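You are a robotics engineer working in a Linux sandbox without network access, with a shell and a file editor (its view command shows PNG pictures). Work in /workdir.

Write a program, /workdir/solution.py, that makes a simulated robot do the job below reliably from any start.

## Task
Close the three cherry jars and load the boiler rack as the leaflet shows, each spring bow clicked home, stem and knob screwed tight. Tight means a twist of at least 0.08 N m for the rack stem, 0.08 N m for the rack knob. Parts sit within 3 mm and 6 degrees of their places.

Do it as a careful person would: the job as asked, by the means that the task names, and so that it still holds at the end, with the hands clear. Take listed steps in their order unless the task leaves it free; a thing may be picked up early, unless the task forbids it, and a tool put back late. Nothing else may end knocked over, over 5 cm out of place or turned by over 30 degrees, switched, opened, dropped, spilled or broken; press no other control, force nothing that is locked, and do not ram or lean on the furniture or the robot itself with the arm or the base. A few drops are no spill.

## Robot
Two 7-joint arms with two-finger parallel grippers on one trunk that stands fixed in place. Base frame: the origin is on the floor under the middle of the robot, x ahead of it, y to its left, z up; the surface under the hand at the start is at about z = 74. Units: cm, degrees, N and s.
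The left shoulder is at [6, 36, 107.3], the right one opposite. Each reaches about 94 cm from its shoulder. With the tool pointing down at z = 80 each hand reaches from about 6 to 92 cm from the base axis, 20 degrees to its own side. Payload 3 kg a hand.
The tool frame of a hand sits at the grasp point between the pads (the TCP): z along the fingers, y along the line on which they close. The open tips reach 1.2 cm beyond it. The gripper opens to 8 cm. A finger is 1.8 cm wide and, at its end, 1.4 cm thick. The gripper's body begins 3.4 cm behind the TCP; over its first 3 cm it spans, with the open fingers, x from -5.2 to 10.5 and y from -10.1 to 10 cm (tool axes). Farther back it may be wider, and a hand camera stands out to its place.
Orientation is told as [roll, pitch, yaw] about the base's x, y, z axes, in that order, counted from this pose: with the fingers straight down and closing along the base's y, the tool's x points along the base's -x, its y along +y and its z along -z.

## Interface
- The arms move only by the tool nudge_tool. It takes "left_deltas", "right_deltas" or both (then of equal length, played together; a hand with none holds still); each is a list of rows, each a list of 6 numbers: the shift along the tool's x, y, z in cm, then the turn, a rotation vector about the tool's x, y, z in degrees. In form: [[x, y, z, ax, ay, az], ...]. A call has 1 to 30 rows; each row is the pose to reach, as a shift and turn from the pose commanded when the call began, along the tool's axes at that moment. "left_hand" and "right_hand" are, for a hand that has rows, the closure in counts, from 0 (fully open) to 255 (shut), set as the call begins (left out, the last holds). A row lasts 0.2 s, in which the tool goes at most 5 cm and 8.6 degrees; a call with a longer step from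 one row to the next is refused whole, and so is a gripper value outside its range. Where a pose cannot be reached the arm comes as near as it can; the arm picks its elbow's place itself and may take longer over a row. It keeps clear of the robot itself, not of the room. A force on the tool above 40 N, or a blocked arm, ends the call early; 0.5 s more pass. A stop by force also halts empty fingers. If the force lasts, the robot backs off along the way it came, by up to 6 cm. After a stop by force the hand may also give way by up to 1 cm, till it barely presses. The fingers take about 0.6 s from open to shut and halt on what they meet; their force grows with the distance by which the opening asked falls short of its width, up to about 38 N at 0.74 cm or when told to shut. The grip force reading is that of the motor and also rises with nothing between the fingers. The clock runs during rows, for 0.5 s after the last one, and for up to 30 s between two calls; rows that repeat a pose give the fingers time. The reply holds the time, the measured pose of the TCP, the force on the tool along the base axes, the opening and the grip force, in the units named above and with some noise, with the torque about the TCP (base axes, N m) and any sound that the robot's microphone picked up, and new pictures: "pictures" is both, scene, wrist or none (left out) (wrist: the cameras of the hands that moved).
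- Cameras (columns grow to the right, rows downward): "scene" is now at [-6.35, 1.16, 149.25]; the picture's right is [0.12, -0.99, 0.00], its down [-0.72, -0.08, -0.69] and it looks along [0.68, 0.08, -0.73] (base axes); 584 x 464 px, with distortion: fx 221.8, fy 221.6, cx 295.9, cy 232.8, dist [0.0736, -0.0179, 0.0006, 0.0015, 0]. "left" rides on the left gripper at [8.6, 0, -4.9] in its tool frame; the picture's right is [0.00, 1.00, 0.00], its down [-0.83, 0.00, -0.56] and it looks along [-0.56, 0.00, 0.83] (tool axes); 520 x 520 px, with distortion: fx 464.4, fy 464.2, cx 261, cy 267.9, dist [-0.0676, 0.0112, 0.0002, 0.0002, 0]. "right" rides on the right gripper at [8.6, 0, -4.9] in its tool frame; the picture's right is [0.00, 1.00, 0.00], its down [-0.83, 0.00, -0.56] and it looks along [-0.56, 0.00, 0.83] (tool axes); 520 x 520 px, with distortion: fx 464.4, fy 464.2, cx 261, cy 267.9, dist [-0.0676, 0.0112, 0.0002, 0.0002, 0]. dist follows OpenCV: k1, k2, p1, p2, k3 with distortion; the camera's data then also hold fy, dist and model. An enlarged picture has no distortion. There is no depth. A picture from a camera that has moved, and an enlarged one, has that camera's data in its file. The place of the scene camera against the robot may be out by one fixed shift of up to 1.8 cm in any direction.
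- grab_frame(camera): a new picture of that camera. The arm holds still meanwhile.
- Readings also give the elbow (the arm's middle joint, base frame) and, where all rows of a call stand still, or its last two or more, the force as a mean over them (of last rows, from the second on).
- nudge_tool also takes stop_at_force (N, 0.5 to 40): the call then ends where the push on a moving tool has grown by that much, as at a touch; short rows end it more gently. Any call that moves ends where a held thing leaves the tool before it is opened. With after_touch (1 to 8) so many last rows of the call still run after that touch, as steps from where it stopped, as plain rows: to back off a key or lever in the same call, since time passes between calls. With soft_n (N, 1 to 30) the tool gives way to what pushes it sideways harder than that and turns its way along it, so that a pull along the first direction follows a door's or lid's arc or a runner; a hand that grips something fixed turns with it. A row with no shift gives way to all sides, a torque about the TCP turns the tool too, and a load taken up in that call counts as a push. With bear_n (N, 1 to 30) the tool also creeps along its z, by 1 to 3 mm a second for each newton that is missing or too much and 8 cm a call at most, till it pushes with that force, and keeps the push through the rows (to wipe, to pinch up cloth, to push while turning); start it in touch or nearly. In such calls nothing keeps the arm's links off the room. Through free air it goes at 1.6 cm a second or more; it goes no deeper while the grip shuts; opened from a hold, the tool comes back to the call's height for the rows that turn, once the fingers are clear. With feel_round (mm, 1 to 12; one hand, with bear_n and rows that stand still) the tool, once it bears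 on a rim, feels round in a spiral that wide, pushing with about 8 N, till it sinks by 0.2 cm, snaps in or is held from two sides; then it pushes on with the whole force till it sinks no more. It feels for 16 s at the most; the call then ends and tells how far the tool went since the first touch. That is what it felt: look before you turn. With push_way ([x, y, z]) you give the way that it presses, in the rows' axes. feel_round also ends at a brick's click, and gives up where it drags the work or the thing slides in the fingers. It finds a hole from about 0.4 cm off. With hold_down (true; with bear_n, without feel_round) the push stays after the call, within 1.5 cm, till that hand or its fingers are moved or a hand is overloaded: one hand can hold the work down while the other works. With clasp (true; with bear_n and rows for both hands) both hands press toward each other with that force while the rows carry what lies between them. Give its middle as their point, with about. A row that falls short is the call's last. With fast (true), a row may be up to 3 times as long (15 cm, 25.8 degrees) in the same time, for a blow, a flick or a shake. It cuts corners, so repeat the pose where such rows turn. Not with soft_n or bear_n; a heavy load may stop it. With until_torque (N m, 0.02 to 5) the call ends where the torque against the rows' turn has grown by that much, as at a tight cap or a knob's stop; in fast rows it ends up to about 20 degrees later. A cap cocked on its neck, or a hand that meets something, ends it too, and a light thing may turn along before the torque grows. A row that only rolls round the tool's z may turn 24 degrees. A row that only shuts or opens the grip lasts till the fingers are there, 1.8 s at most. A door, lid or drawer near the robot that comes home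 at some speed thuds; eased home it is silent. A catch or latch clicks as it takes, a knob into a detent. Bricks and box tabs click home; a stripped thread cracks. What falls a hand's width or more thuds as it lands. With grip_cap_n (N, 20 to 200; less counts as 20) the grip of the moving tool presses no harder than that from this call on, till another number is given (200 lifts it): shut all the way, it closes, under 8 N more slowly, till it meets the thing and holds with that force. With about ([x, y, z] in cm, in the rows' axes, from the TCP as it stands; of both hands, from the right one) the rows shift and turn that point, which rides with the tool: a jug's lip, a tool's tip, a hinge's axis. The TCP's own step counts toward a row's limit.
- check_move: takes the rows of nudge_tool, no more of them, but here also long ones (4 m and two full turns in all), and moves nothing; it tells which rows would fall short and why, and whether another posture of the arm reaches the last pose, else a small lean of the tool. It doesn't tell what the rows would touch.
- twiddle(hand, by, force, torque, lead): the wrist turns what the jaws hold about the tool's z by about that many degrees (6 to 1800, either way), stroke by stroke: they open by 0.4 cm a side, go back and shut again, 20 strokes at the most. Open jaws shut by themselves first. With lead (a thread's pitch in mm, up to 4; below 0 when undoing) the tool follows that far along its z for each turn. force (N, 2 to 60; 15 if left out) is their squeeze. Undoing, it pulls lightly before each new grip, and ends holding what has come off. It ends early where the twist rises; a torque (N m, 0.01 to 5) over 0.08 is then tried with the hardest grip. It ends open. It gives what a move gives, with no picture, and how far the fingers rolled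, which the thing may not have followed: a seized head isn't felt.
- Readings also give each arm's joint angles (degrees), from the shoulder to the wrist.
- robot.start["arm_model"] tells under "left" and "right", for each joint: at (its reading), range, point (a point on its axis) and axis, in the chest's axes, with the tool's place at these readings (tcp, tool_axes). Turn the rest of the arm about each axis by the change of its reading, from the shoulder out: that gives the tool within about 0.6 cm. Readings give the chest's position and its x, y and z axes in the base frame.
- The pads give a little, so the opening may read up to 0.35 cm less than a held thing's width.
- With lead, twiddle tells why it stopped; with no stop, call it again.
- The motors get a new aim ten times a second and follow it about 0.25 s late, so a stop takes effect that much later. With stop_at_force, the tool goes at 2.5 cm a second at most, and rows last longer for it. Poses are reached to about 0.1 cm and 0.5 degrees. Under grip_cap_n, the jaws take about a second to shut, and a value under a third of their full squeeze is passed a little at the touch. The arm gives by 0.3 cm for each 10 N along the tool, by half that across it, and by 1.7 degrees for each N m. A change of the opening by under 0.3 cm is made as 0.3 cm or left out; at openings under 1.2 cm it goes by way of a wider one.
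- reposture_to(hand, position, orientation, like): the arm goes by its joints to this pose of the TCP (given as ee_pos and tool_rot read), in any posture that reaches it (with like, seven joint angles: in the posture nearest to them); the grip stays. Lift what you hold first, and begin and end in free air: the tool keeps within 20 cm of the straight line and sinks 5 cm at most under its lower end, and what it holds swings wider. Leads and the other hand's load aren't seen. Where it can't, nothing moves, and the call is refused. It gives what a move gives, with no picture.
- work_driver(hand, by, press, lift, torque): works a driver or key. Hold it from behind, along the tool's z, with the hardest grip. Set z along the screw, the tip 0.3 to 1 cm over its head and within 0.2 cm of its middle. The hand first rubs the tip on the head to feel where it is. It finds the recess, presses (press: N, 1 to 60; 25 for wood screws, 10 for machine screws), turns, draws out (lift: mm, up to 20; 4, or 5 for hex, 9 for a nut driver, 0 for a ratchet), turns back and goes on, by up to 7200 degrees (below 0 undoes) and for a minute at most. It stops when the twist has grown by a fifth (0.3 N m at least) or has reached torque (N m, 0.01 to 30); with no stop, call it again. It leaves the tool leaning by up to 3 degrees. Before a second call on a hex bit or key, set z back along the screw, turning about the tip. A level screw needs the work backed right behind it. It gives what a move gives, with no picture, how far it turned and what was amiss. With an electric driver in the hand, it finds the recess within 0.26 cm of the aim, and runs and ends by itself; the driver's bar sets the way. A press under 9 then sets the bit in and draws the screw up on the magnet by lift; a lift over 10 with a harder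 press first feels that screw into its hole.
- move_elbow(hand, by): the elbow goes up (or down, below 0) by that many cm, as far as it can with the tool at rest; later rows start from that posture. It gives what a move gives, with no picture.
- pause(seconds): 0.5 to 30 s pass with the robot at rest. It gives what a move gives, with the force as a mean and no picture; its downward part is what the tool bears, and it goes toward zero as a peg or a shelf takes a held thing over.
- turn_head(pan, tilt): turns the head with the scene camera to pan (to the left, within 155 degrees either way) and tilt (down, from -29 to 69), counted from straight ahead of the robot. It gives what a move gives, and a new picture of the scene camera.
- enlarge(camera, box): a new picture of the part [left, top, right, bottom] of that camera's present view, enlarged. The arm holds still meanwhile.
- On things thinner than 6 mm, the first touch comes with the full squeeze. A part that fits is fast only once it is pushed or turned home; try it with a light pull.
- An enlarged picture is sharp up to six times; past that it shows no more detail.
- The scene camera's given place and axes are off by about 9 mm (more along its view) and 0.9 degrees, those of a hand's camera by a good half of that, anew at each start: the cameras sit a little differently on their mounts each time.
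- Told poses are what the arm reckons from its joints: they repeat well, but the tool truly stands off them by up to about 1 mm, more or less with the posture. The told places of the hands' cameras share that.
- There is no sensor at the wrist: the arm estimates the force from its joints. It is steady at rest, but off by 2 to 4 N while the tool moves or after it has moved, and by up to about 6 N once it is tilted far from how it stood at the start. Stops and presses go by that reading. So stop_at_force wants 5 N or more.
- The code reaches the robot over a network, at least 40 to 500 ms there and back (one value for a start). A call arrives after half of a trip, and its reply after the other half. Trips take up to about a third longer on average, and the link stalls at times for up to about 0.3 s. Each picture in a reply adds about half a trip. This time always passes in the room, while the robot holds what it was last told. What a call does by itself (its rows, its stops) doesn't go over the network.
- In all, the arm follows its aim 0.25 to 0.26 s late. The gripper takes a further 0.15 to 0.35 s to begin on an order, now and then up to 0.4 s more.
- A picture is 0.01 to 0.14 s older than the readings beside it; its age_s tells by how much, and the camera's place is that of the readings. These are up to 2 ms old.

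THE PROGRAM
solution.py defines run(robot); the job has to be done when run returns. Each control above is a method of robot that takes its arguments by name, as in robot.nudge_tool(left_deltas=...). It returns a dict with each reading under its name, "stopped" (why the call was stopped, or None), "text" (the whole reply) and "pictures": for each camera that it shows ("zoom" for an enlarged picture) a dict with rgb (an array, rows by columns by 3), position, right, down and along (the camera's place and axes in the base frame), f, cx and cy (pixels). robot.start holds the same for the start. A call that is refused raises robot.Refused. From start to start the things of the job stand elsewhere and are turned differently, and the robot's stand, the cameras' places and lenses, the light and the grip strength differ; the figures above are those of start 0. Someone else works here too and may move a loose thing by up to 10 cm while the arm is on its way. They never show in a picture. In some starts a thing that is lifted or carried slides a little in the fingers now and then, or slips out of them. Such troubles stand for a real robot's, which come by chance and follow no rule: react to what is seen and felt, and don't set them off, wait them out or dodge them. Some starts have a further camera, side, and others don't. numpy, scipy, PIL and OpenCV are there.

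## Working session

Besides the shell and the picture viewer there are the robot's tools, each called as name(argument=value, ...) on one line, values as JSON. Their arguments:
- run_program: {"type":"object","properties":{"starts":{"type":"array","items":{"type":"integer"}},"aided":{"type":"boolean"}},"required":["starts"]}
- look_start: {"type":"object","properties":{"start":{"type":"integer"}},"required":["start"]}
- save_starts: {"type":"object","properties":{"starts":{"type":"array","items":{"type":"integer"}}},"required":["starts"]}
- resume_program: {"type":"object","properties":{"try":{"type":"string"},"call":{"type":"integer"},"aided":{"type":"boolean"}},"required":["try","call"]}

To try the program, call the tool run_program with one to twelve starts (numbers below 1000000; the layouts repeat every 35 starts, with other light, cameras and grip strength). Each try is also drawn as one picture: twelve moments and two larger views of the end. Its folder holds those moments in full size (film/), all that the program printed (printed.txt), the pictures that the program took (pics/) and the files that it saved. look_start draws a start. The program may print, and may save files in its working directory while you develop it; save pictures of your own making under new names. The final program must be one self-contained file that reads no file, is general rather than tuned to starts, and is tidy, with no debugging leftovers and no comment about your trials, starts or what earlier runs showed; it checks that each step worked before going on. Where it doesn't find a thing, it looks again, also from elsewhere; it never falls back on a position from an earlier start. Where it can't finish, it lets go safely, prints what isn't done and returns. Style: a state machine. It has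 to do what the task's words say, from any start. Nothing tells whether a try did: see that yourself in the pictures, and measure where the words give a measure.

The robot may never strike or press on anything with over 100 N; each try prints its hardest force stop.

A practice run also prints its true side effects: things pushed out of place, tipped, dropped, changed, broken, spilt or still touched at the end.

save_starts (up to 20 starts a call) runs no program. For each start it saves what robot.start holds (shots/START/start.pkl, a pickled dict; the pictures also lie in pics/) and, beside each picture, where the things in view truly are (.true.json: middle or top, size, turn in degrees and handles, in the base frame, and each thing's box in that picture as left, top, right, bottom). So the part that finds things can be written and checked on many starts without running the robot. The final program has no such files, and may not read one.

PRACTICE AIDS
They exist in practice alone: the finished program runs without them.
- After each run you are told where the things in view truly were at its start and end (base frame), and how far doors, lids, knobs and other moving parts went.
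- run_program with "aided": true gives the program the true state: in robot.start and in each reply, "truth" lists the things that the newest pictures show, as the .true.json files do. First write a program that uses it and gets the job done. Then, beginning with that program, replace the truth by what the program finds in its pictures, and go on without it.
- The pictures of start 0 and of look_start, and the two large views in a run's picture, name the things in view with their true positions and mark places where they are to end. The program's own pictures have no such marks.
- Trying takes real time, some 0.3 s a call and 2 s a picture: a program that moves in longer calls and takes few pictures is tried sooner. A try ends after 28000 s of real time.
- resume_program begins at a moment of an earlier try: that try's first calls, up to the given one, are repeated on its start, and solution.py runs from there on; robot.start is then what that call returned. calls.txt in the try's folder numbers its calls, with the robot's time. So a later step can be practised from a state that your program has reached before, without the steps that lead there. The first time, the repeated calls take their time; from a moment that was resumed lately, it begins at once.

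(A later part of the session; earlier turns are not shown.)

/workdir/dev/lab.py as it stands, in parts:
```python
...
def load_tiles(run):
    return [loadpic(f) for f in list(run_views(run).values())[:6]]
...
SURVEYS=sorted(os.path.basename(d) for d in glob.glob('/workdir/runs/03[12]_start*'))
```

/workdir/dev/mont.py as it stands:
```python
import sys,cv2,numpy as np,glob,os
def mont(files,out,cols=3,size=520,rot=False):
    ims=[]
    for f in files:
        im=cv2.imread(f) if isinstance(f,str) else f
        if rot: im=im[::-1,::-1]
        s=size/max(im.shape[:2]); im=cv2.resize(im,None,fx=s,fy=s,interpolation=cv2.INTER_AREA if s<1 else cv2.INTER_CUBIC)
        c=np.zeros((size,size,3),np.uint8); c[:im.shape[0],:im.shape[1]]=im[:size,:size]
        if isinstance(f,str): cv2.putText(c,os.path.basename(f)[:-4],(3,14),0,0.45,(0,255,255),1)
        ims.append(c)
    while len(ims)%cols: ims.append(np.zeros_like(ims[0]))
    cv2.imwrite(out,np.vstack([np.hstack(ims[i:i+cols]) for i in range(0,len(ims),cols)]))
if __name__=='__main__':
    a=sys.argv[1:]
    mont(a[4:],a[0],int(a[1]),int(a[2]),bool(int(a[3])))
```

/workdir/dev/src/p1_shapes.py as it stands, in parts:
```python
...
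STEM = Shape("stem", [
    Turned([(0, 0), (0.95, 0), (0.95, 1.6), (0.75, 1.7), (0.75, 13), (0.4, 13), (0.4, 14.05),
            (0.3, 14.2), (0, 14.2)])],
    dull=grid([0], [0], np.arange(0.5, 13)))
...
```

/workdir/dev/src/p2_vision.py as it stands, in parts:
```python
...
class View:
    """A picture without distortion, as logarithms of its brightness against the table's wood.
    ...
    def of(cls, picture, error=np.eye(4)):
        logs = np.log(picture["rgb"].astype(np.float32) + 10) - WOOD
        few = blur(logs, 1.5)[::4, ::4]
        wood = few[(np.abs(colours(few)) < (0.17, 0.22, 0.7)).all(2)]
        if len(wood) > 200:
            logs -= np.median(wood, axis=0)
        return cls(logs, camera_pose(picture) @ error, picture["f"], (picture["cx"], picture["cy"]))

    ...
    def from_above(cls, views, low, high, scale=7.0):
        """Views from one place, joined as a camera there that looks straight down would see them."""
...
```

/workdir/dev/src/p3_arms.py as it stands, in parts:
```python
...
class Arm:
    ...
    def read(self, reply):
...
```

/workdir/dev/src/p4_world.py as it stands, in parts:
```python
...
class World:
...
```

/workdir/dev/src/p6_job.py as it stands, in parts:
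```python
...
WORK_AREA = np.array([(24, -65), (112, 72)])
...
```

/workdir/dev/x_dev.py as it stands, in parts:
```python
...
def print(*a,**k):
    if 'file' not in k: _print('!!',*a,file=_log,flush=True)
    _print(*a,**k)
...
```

View /workdir/runs/033_start89/film.png

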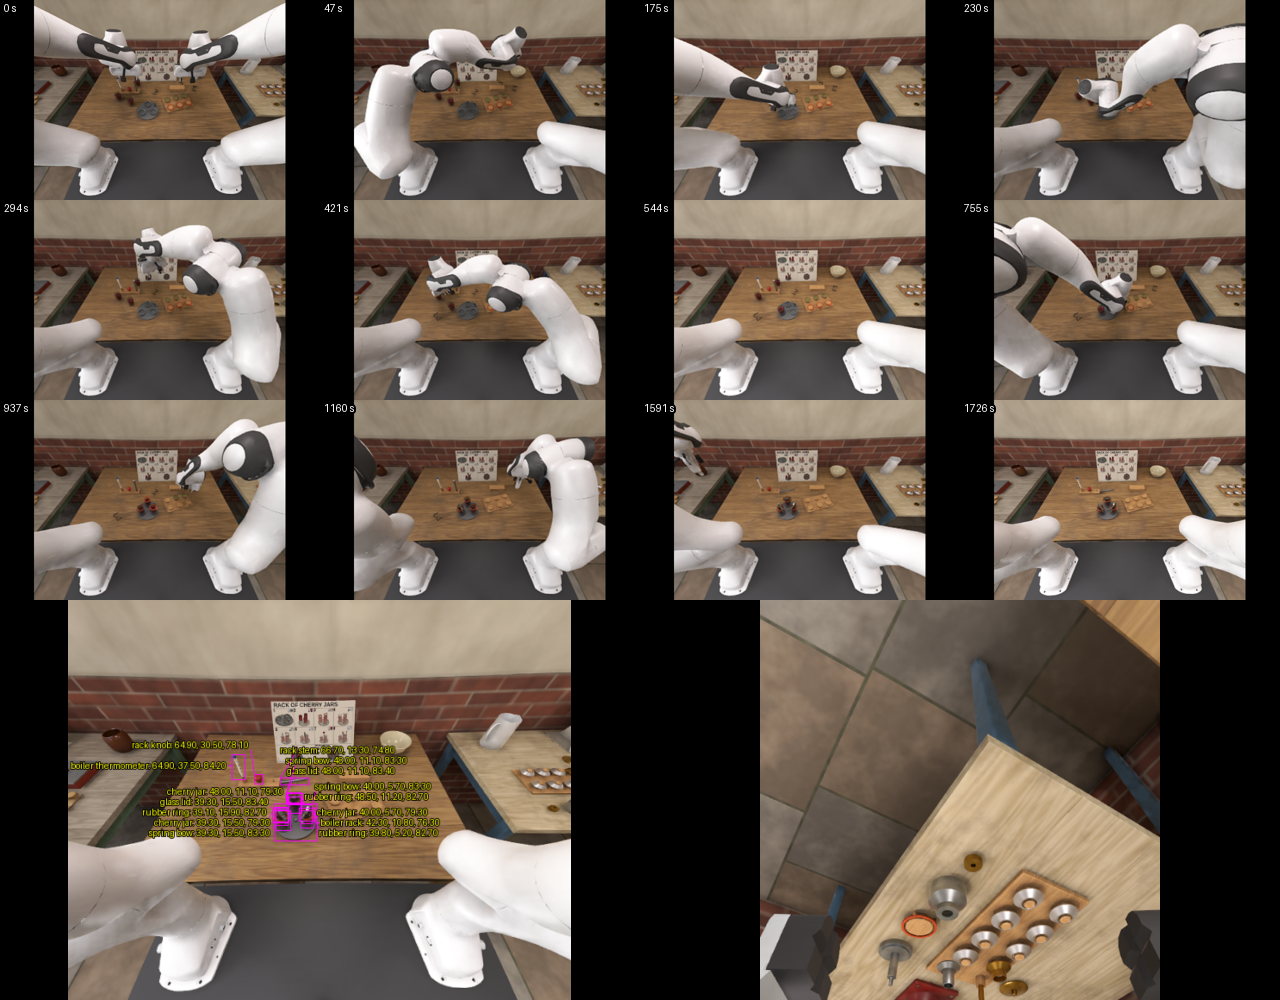

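```bash
cd /workdir
cat > /tmp/mem.py <<'E'
import resource
rss=lambda:resource.getrusage(0).ru_maxrss//1024
exec(open('/workdir/dev/lab.py').read()); print('import',rss())
r=SURVEYS[1]
import cProfile,pstats
T=View.from_above([View.of(p) for p in load_tiles(r)],WORK_AREA[0]-[4,10],WORK_AREA[1]+[38,13]); W=World(); print('join',rss(),T.size,load_tiles(r)[0]['rgb'].shape)
p=cProfile.Profile(); p.runcall(W.discover,T,*WORK_AREA,doubt=5); print('disc',rss(),len(T.maps))
pstats.Stats(p).sort_stats('tottime').print_stats(12)
E
python3 /tmp/mem.py | cut -c1-150 | grep -v '^$'
```

```text
import 97
join 169 [ 910 1120] (462, 584, 3)
disc 340 39
         1233028 function calls in 21.569 seconds
   Ordered by: internal time
   List reduced from 277 to 12 due to restriction <12>
   ncalls  tottime  percall  cumtime  percall filename:lineno(function)
     2878    6.405    0.002    6.411    0.002 /workdir/dev/src/p2_vision.py:87(project)
    42065    2.241    0.000    2.241    0.000 {method 'reduce' of 'numpy.ufunc' objects}
      504    1.780    0.004    2.768    0.005 /workdir/dev/src/p2_vision.py:122(tint)
    23954    1.716    0.000    1.788    0.000 /workdir/dev/src/p0_base.py:57(rotate)
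    17838    1.622    0.000    3.455    0.000 /workdir/dev/src/p0_base.py:61(place)
      794    0.723    0.001    9.552    0.012 /workdir/dev/src/p2_vision.py:159(trace)
     1163    0.655    0.001    0.655    0.001 {remap}
      190    0.638    0.003    2.687    0.014 /workdir/dev/src/p2_vision.py:137(sight)
      659    0.584    0.001    0.584    0.001 /workdir/dev/src/p2_vision.py:167(response)
     8866    0.422    0.000    1.712    0.000 /workdir/dev/src/p0_base.py:75(unit)
     3718    0.387    0.000    1.079    0.000 /workdir/dev/src/p1_shapes.py:132(hides)
```

```bash
cd /workdir; ls; ls dev dev/src; wc -l dev/src/*
```

```text
dev
pics
runs
shots
solution.py
start0
dev:
ba.py
build.py
cal0.py
cal1.py
ed.py
explore_base.py
geo0.py
geo1.py
lab.py
lg.sh
lib0.py
m0.py
mont.py
plansim.py
prof.py
replay.py
scene_errors.pkl
shots35a.pkl
src
src_v1
src_v2
survey0.pkl
survey12.pkl
survey15.pkl
survey18.pkl
survey4.pkl
survey9.pkl
surveyb0.pkl
surveyb18.pkl
surveyb9.pkl
survtest.py
worlds20.pkl
x_dev.py
x_measure.py
x_nominal.py
x_q.py
x_survey.py
x_tiles.py

dev/src:
p0_base.py
p1_shapes.py
p2_vision.py
p3_arms.py
p4_world.py
p5_plan.py
p6_job.py
   90 dev/src/p0_base.py
  238 dev/src/p1_shapes.py
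  326 dev/src/p2_vision.py
  192 dev/src/p3_arms.py
  200 dev/src/p4_world.py
  247 dev/src/p5_plan.py
  387 dev/src/p6_job.py
 1680 total
```

```bash
cd /workdir/dev/src; cat p0_base.py p1_shapes.py
```

```text
"""Close three cherry jars and load the boiler rack with a two-armed robot.

Lengths are in cm, angles in degrees, and poses are 4x4 matrices in the base frame. Things are
found by fitting the edges of their solid models to the pictures; `Job` is the state machine.
"""
from collections import namedtuple

import cv2
import numpy as np
from numpy.linalg import inv, norm
from scipy.optimize import least_squares, linear_sum_assignment
from scipy.spatial import cKDTree
from scipy.spatial.transform import Rotation


class Snag(Exception):
    """A step did not work out as planned."""


# ------------------------------------------------------------------------------------------------
# Poses. All helpers also take stacks of values.
# ------------------------------------------------------------------------------------------------

def motion(steps):
    """The pose for a shift and a rotation vector, [x, y, z, ax, ay, az]."""
    steps = np.asarray(steps, float)
    flat = steps.reshape(-1, 6)
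    poses = np.tile(np.eye(4), (len(flat), 1, 1))
    poses[:, :3, :3] = Rotation.from_rotvec(flat[:, 3:], degrees=True).as_matrix()
    poses[:, :3, 3] = flat[:, :3]
    return poses.reshape(steps.shape[:-1] + (4, 4))


def steps_of(poses):
    """The inverse of `motion`."""
    turns = Rotation.from_matrix(poses[..., :3, :3].reshape(-1, 3, 3)).as_rotvec(degrees=True)
    return np.concatenate([origin(poses), turns.reshape(poses.shape[:-2] + (3,))], -1)


def move(x=0, y=0, z=0, ax=0, ay=0, az=0):
    return motion(np.stack(np.broadcast_arrays(x, y, z, ax, ay, az), -1))


def origin(poses):
    return poses[..., :3, 3]


def heading(poses):
    return np.degrees(np.arctan2(poses[..., 1, 0], poses[..., 0, 0]))


def lean(poses):
    """The angle between a pose's z and the vertical."""
    return np.degrees(np.arccos(np.minimum(np.abs(poses[..., 2, 2]), 1)))


def rotate(poses, vectors):
    return vectors @ np.swapaxes(poses[..., :3, :3], -1, -2)


def place(poses, points):
    """Points (n, 3), given in the frame of each pose, in the base frame."""
    return rotate(poses, np.atleast_2d(points)) + origin(poses)[..., None, :]


def apart(a, b):
    """The level distance between two poses."""
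    return norm(origin(a - b)[..., :2], axis=-1)


def dot(a, b):
    return (a * b).sum(-1)


def unit(vectors):
    return vectors / (norm(vectors, axis=-1, keepdims=True) + 1e-12)


def wrap(angle):
    return (angle + 180) % 360 - 180


def grid(*axes):
    """All combinations of the values on the axes, one to a row."""
    return np.stack(np.meshgrid(*axes, indexing="ij"), -1).reshape(-1, len(axes))


UP = np.array([0.0, 0.0, 1.0])
DOWN = move(ay=180)  # the tool with its fingers straight down
TABLE_Z = 74.0


# ------------------------------------------------------------------------------------------------
# Solid models
# ------------------------------------------------------------------------------------------------

def along(start, end, spacing):
    """Points spread over a line, and its direction at each."""
    count = int(norm(np.subtract(end, start)) / spacing) + 1
    points = np.linspace(start, end, 2 * count + 1)[1::2]
    return points, np.tile(unit(np.subtract(end, start)), (count, 1))


def around(radius, z, spacing):
    """Points spread over a circle about z, and its direction at each."""
    angles = np.linspace(0, 2 * np.pi, int(2 * np.pi * radius / spacing) + 4, endpoint=False)
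    cos, sin = np.cos(angles), np.sin(angles)
    return (np.column_stack([radius * cos, radius * sin, z + 0 * cos]),
            np.column_stack([-sin, cos, 0 * cos]))


class Solid:
    """A body made from a flat, closed outline."""

    def __init__(self, outline, pose):
        self.outline, self.pose = np.array(outline, float), pose
        self.sides = list(zip(self.outline, np.roll(self.outline, -1, axis=0)))
        self.corner = self.outline.min(0) - 0.1
        self.cell = max(0.02, np.ptp(self.outline, axis=0).max() / 600)
        corners = np.round((self.outline - self.corner) / self.cell).astype(np.int32)
        raster = cv2.fillPoly(np.zeros(corners.max(0)[::-1] + 6, np.uint8), [corners], 1)
        self.raster = cv2.erode(raster, np.ones((5, 5))) > 0

    def encloses(self, u, v):
        rows, columns = self.raster.shape
        return self.raster[((v - self.corner[1]) / self.cell + 0.5).clip(0, rows - 1).astype(int),
                           ((u - self.corner[0]) / self.cell + 0.5).clip(0, columns - 1).astype(int)]


class Turned(Solid):
    """An outline of (radius, z) turned about z."""

    def __init__(self, outline, pose=np.eye(4)):
        super().__init__(outline, pose)

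    def contains(self, points):
        return self.encloses(np.hypot(points[..., 0], points[..., 1]) + 0.05, points[..., 2])

    def rim(self, index, eye, spacing):
        return around(*self.outline[index], spacing)

    def edges(self, eye, spacing):
        lines = [self.rim(index, eye, spacing) for index in np.flatnonzero(self.outline[:, 0])]
        for (r0, z0), (r1, z1) in self.sides:
            if r0 and r1 and z0 != z1:
                cosine = (r0 + (r1 - r0) * (eye[2] - z0) / (z1 - z0)) / (norm(eye[:2]) + 1e-9)
                for side in (-1, 1) if abs(cosine) < 1 else ():
                    angle = np.arctan2(eye[1], eye[0]) + side * np.arccos(cosine)
                    out = np.array([np.cos(angle), np.sin(angle), 0])
                    lines.append(along(r0 * out + z0 * UP, r1 * out + z1 * UP, spacing))
        return lines

    def skin(self, spacing):
        rims = [along(a, b, spacing)[0] for a, b in self.sides if a[0] or b[0]] + [self.outline]
        return np.vstack([around(radius, z, spacing)[0] for radius, z in np.vstack(rims)])


class Glass(Turned):
    """A turned body that hides nothing, and shows an edge only where its wall curves out of sight."""

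    def contains(self, points):
        return np.zeros(points.shape[:-1], bool)

    def rim(self, index, eye, spacing):
        points, ways = super().rim(index, eye, spacing)
        facing = [dot(np.cross(ways, UP) * (b - a)[1] - UP * (b - a)[0], eye - points) > 0
                  for a, b in (self.sides[index - 1], self.sides[index])]
        return points[facing[0] != facing[1]], ways[facing[0] != facing[1]]


class Drawn(Solid):
    """An outline of (x, y) drawn out between two levels of z."""

    def __init__(self, outline, levels, pose=np.eye(4)):
        super().__init__(outline, pose)
        self.levels = levels

    def contains(self, points):
        between = (points[..., 2] > self.levels[0] + 0.03) & (points[..., 2] < self.levels[1] - 0.03)
        return between & self.encloses(points[..., 0], points[..., 1])

    def edges(self, eye, spacing):
        low, high = self.levels
        return ([along([*a, z], [*b, z], spacing) for a, b in self.sides for z in self.levels]
                + [along([*a, low], [*a, high], spacing) for a in self.outline])

    def skin(self, spacing):
        face = grid(*[np.arange(low, high, spacing) for low, high
                      in zip(self.outline.min(0), self.outline.max(0))])
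        rim = np.vstack([along(a, b, spacing)[0] for a, b in self.sides] + [self.outline])
        flat = np.vstack([rim, face[self.encloses(*face.T)]])
        levels = np.linspace(*self.levels, int(np.ptp(self.levels) / spacing) + 2)
        return np.vstack([np.insert(flat, 2, z, axis=1) for z in levels])


def block(x, y, z, pose=np.eye(4)):
    return Drawn([(x[0], y[0]), (x[1], y[0]), (x[1], y[1]), (x[0], y[1])], z, pose)


def rod(radius, low, high, pose=np.eye(4)):
    return Turned([(0, low), (radius, low), (radius, high), (0, high)], pose)


def strip(half_line, thickness):
    """The outline of a bent strip, from one half of its symmetric centre line."""
    line = np.vstack([np.flip(half_line, 0) * [-1, 1], half_line])
    ways = unit(np.diff(line, axis=0))
    ways = unit(np.vstack([ways[0], ways[:-1] + ways[1:], ways[-1]]))
    offsets = ways[:, ::-1] * [-1, 1] * thickness / 2
    return np.vstack([line + offsets, (line - offsets)[::-1]])


class Shape:
    """A kind of thing: its solids, its turn of symmetry, and points where it shows each colour."""

    def __init__(self, name, solids, period=0, **spots):
        self.name, self.solids, self.period, self.spots = name, solids, period, spots
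        self.skin = np.vstack([place(solid.pose, solid.skin(0.8)) for solid in solids])
        self.low, self.high = self.skin.min(0), self.skin.max(0)
        self.radius = norm(self.skin[:, :2], axis=1).max()

    def hides(self, points, eye):
        """Which points this shape hides from the eye, all in the shape's frame."""
        ways = unit(eye - points) + 1e-9
        walls = (np.array([self.low, self.high])[:, None] - points) / ways
        enter = walls.min(0).max(1).clip(0.06)
        leave = np.minimum(walls.max(0).min(1), norm(eye - points, axis=1))
        hidden, crossing = np.zeros(len(points), bool), enter < leave
        if not crossing.any():
            return hidden
        depths = enter[:, None] + (leave - enter)[:, None] * np.linspace(0, 1, 36) ** 1.6
        probes = (points[:, None] + depths[..., None] * ways[:, None])[crossing].reshape(-1, 3)
        for solid in self.solids:
            hidden[crossing] |= solid.contains(place(inv(solid.pose), probes)).reshape(-1, 36).any(1)
        return hidden

    def edges(self, eye, spacing):
        """Points on the edges that the eye sees, and their directions, in the shape's frame."""
        points, ways = [], []
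        for solid in self.solids:
            for line, way in solid.edges(place(inv(solid.pose), eye)[0], spacing):
                points.append(place(solid.pose, line))
                ways.append(rotate(solid.pose, way))
        points, ways = np.vstack(points), np.vstack(ways)
        seen = ~self.hides(points, eye)
        return points[seen], ways[seen]


def circles(*rings):
    """Nine points on each circle, given as (radius, z)."""
    return np.vstack([around(radius, z, radius * 1.2)[0] for radius, z in rings])


# The rack's x points to the thermometer's socket; a collar's x points outward.
COLLARS = move(az=[60, 180, -60]) @ move(5.6, 0, 1.2)
SOCKET = move(7.3, 0, 1.2)
RACK = Shape("rack", [
    rod(9.2, 0, 1.2), rod(1.1, 1.2, 1.8),
    Turned([(0, 1.8), (0.4, 1.8), (0.4, 3.05), (0.3, 3.2), (0, 3.2)]),
    Turned([(1.05, 0), (1.05, 3.5), (0.825, 3.5), (0.675, 3.35), (0.675, 0)], SOCKET),
    *[Turned([(3.05, 0), (3.05, 1.6), (2.83, 1.6), (2.68, 1.45), (2.68, 0)], collar)
      for collar in COLLARS]],
    period=360, grey=circles((8.3, 1.2), (4, 1.2)))
JAR = Shape("jar", [
    Glass([(0, 0), (2.32, 0), (2.51, 0.2), (2.71, 6.5), (2.9, 6.73), (2.9, 7.4), (2.14, 7.4),
           (2.14, 8.08), (2.02, 8.2), (1.83, 8.2), (1.83, 7.4), (2.38, 6.5), (0, 6.5)]),
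    Turned([(0, 0.53), (2.22, 0.53), (2.32, 6.1), (0, 6.1)])],
    red=circles((1.5, 5.5), (1.5, 3.5)))
RING = Shape("ring", [
    Turned([(2.22, 0), (2.9, 0), (2.9, 0.25), (2.22, 0.25)]),
    block((2.7, 3.9), (-0.6, 0.6), (0, 0.25))],
    period=360, orange=np.vstack([circles((2.55, 0.25)), grid([3.2, 3.6], [-0.3, 0.3], [0.25])]))
LID = Shape("lid", [
    Glass([(2.35, 0), (2.9, 0), (2.9, 1.05), (2.75, 1.2), (0, 1.2), (0, 0.63), (2.22, 0.63),
           (2.22, 0.13)])],
    green=circles((0.8, 0.6), (2, 0.6)))
# A bow's origin is the middle of the flat that presses on the lid; its feet point down.
BOW_LINE = np.array([(0.89, 0), (2.0, 1.1), (2.89, 1.0), (3.35, 0.11), (3.25, -1.79),
                     (3.07, -2.46), (3.41, -2.98)])
BOW = Shape("bow", [Drawn(strip(BOW_LINE, 0.16), (-0.59, 0.59), move(ax=90))], period=180,
            dark=np.array([(side * x, 0, z) for x, z in BOW_LINE[:6] for side in (-1, 1)]),
            wood=np.vstack([grid([-5, 5], [0], [-2, 1]), grid([-1, 1], [0], [-2.5, 2.8])]))
STEM = Shape("stem", [
    Turned([(0, 0), (0.95, 0), (0.95, 1.6), (0.75, 1.7), (0.75, 13), (0.4, 13), (0.4, 14.05),
            (0.3, 14.2), (0, 14.2)])],
    dull=grid([0], [0], np.arange(0.5, 13)))
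KNOB = Shape("knob", [
    Turned([(0, 0), (1, 0), (1, 1.5), (1.9, 2), (1.98, 3.3), (1.2, 4.2), (0, 4.2)])],
    red=circles((1.3, 3.2)))
THERMOMETER = Shape("thermometer", [
    Turned([(0, 0), (0.61, 0), (0.61, 3.7), (0.61, 15), (0.75, 15), (0.75, 16.2),
            (0.55, 16.4), (0, 16.4)])],
    blue=grid([0], [0], [15.2, 15.6, 16]), white=grid([0], [0], np.arange(4.0, 14)))

# Fixtures, with the places of the parts on them.
RING_STANDS = move(4.25, [-8.5, 0, 8.5], 2.4)
LID_STANDS = move(-4.25, [-8.5, 0, 8.5], 2.4)
TRAY = Shape("tray", [
    block((-7.75, 7.75), (-12.4, 12.4), (0, 1.2)),
    *[Turned([(0, -1.2), (radius, -1.2), (radius, 0), (2.13, 0), (2.13, 0.25), (1.98, 0.4),
              (0, 0.4)], stand)
      for radius, stands in ((2.4, RING_STANDS), (2.55, LID_STANDS)) for stand in stands]],
    period=360)
PEGS = move([-7, 0, 7], 0, 2)
HOLDER = Shape("holder", [
    block((-9.95, 9.95), (-2.95, 2.95), (0, 2)), rod(0.3, 0, 1.2, PEGS[0]),
    rod(0.3, 0, 1.2, PEGS[1]), Turned([(1.2, 0), (1.2, 2.5), (0.7, 2.5), (0.7, 0)], PEGS[2])],
    period=360)
SADDLES = move([-5, 0, 5], 0, 3.63, az=90)
STAND = Shape("bow stand", [block((-7.43, 7.43), (-2.62, 2.62), (0, 3.45))], period=180,
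              pale=grid(np.arange(-6.5, 7, 2.6), [-1.3, 1.3], [3.5]))
PAGE = move(ay=30)
LEAFLET = Shape("leaflet", [block((0, 0.1), (-21, 21), (0, 30.5), PAGE)], period=60,
                white=place(PAGE, np.vstack([grid([0], np.linspace(-19, 19, 12), [1.5]),
                                             grid([0], [-19.5, 19.5], [3, 5, 7, 9])])),
                dim=place(PAGE, np.vstack([grid([0], np.linspace(-19, 19, 12), [-2]),
                                           grid([0], [-23, 23], [1, 3, 5, 7, 9, 11])])))
BOWL = Shape("bowl", [Turned([(0, 0), (3.6, 0), (6.5, 3), (8.3, 7), (0, 7)])],
             cream=circles((3, 7), (7, 7)))

# The hand in the tool's frame, as low and high corners; a finger counts from its pad.
FINGER_BOXES = np.array([[(-0.9, 0, -1.2), (0.9, 1.4, 1.2)], [(-1.05, 0, -3.4), (1.05, 2.7, -1.2)]])
HAND_BOXES = np.array([
    [(-2.3, -10.1, -10.5), (2.3, 10.1, -3.4)], [(-5.2, -1.8, -8.3), (0, 1.8, -4.2)],
    [(0, -1, -10.5), (7, 1, -5)], [(6.5, -1.6, -7.5), (10.5, 1.6, -3.2)],
    [(-3, -9, -15.5), (3, 9, -10.5)]])
WRIST_RADIUS, WRIST_START = 5.7, -10.5
FINGER = Shape("finger", [block(*corners.T) for corners in FINGER_BOXES])
```

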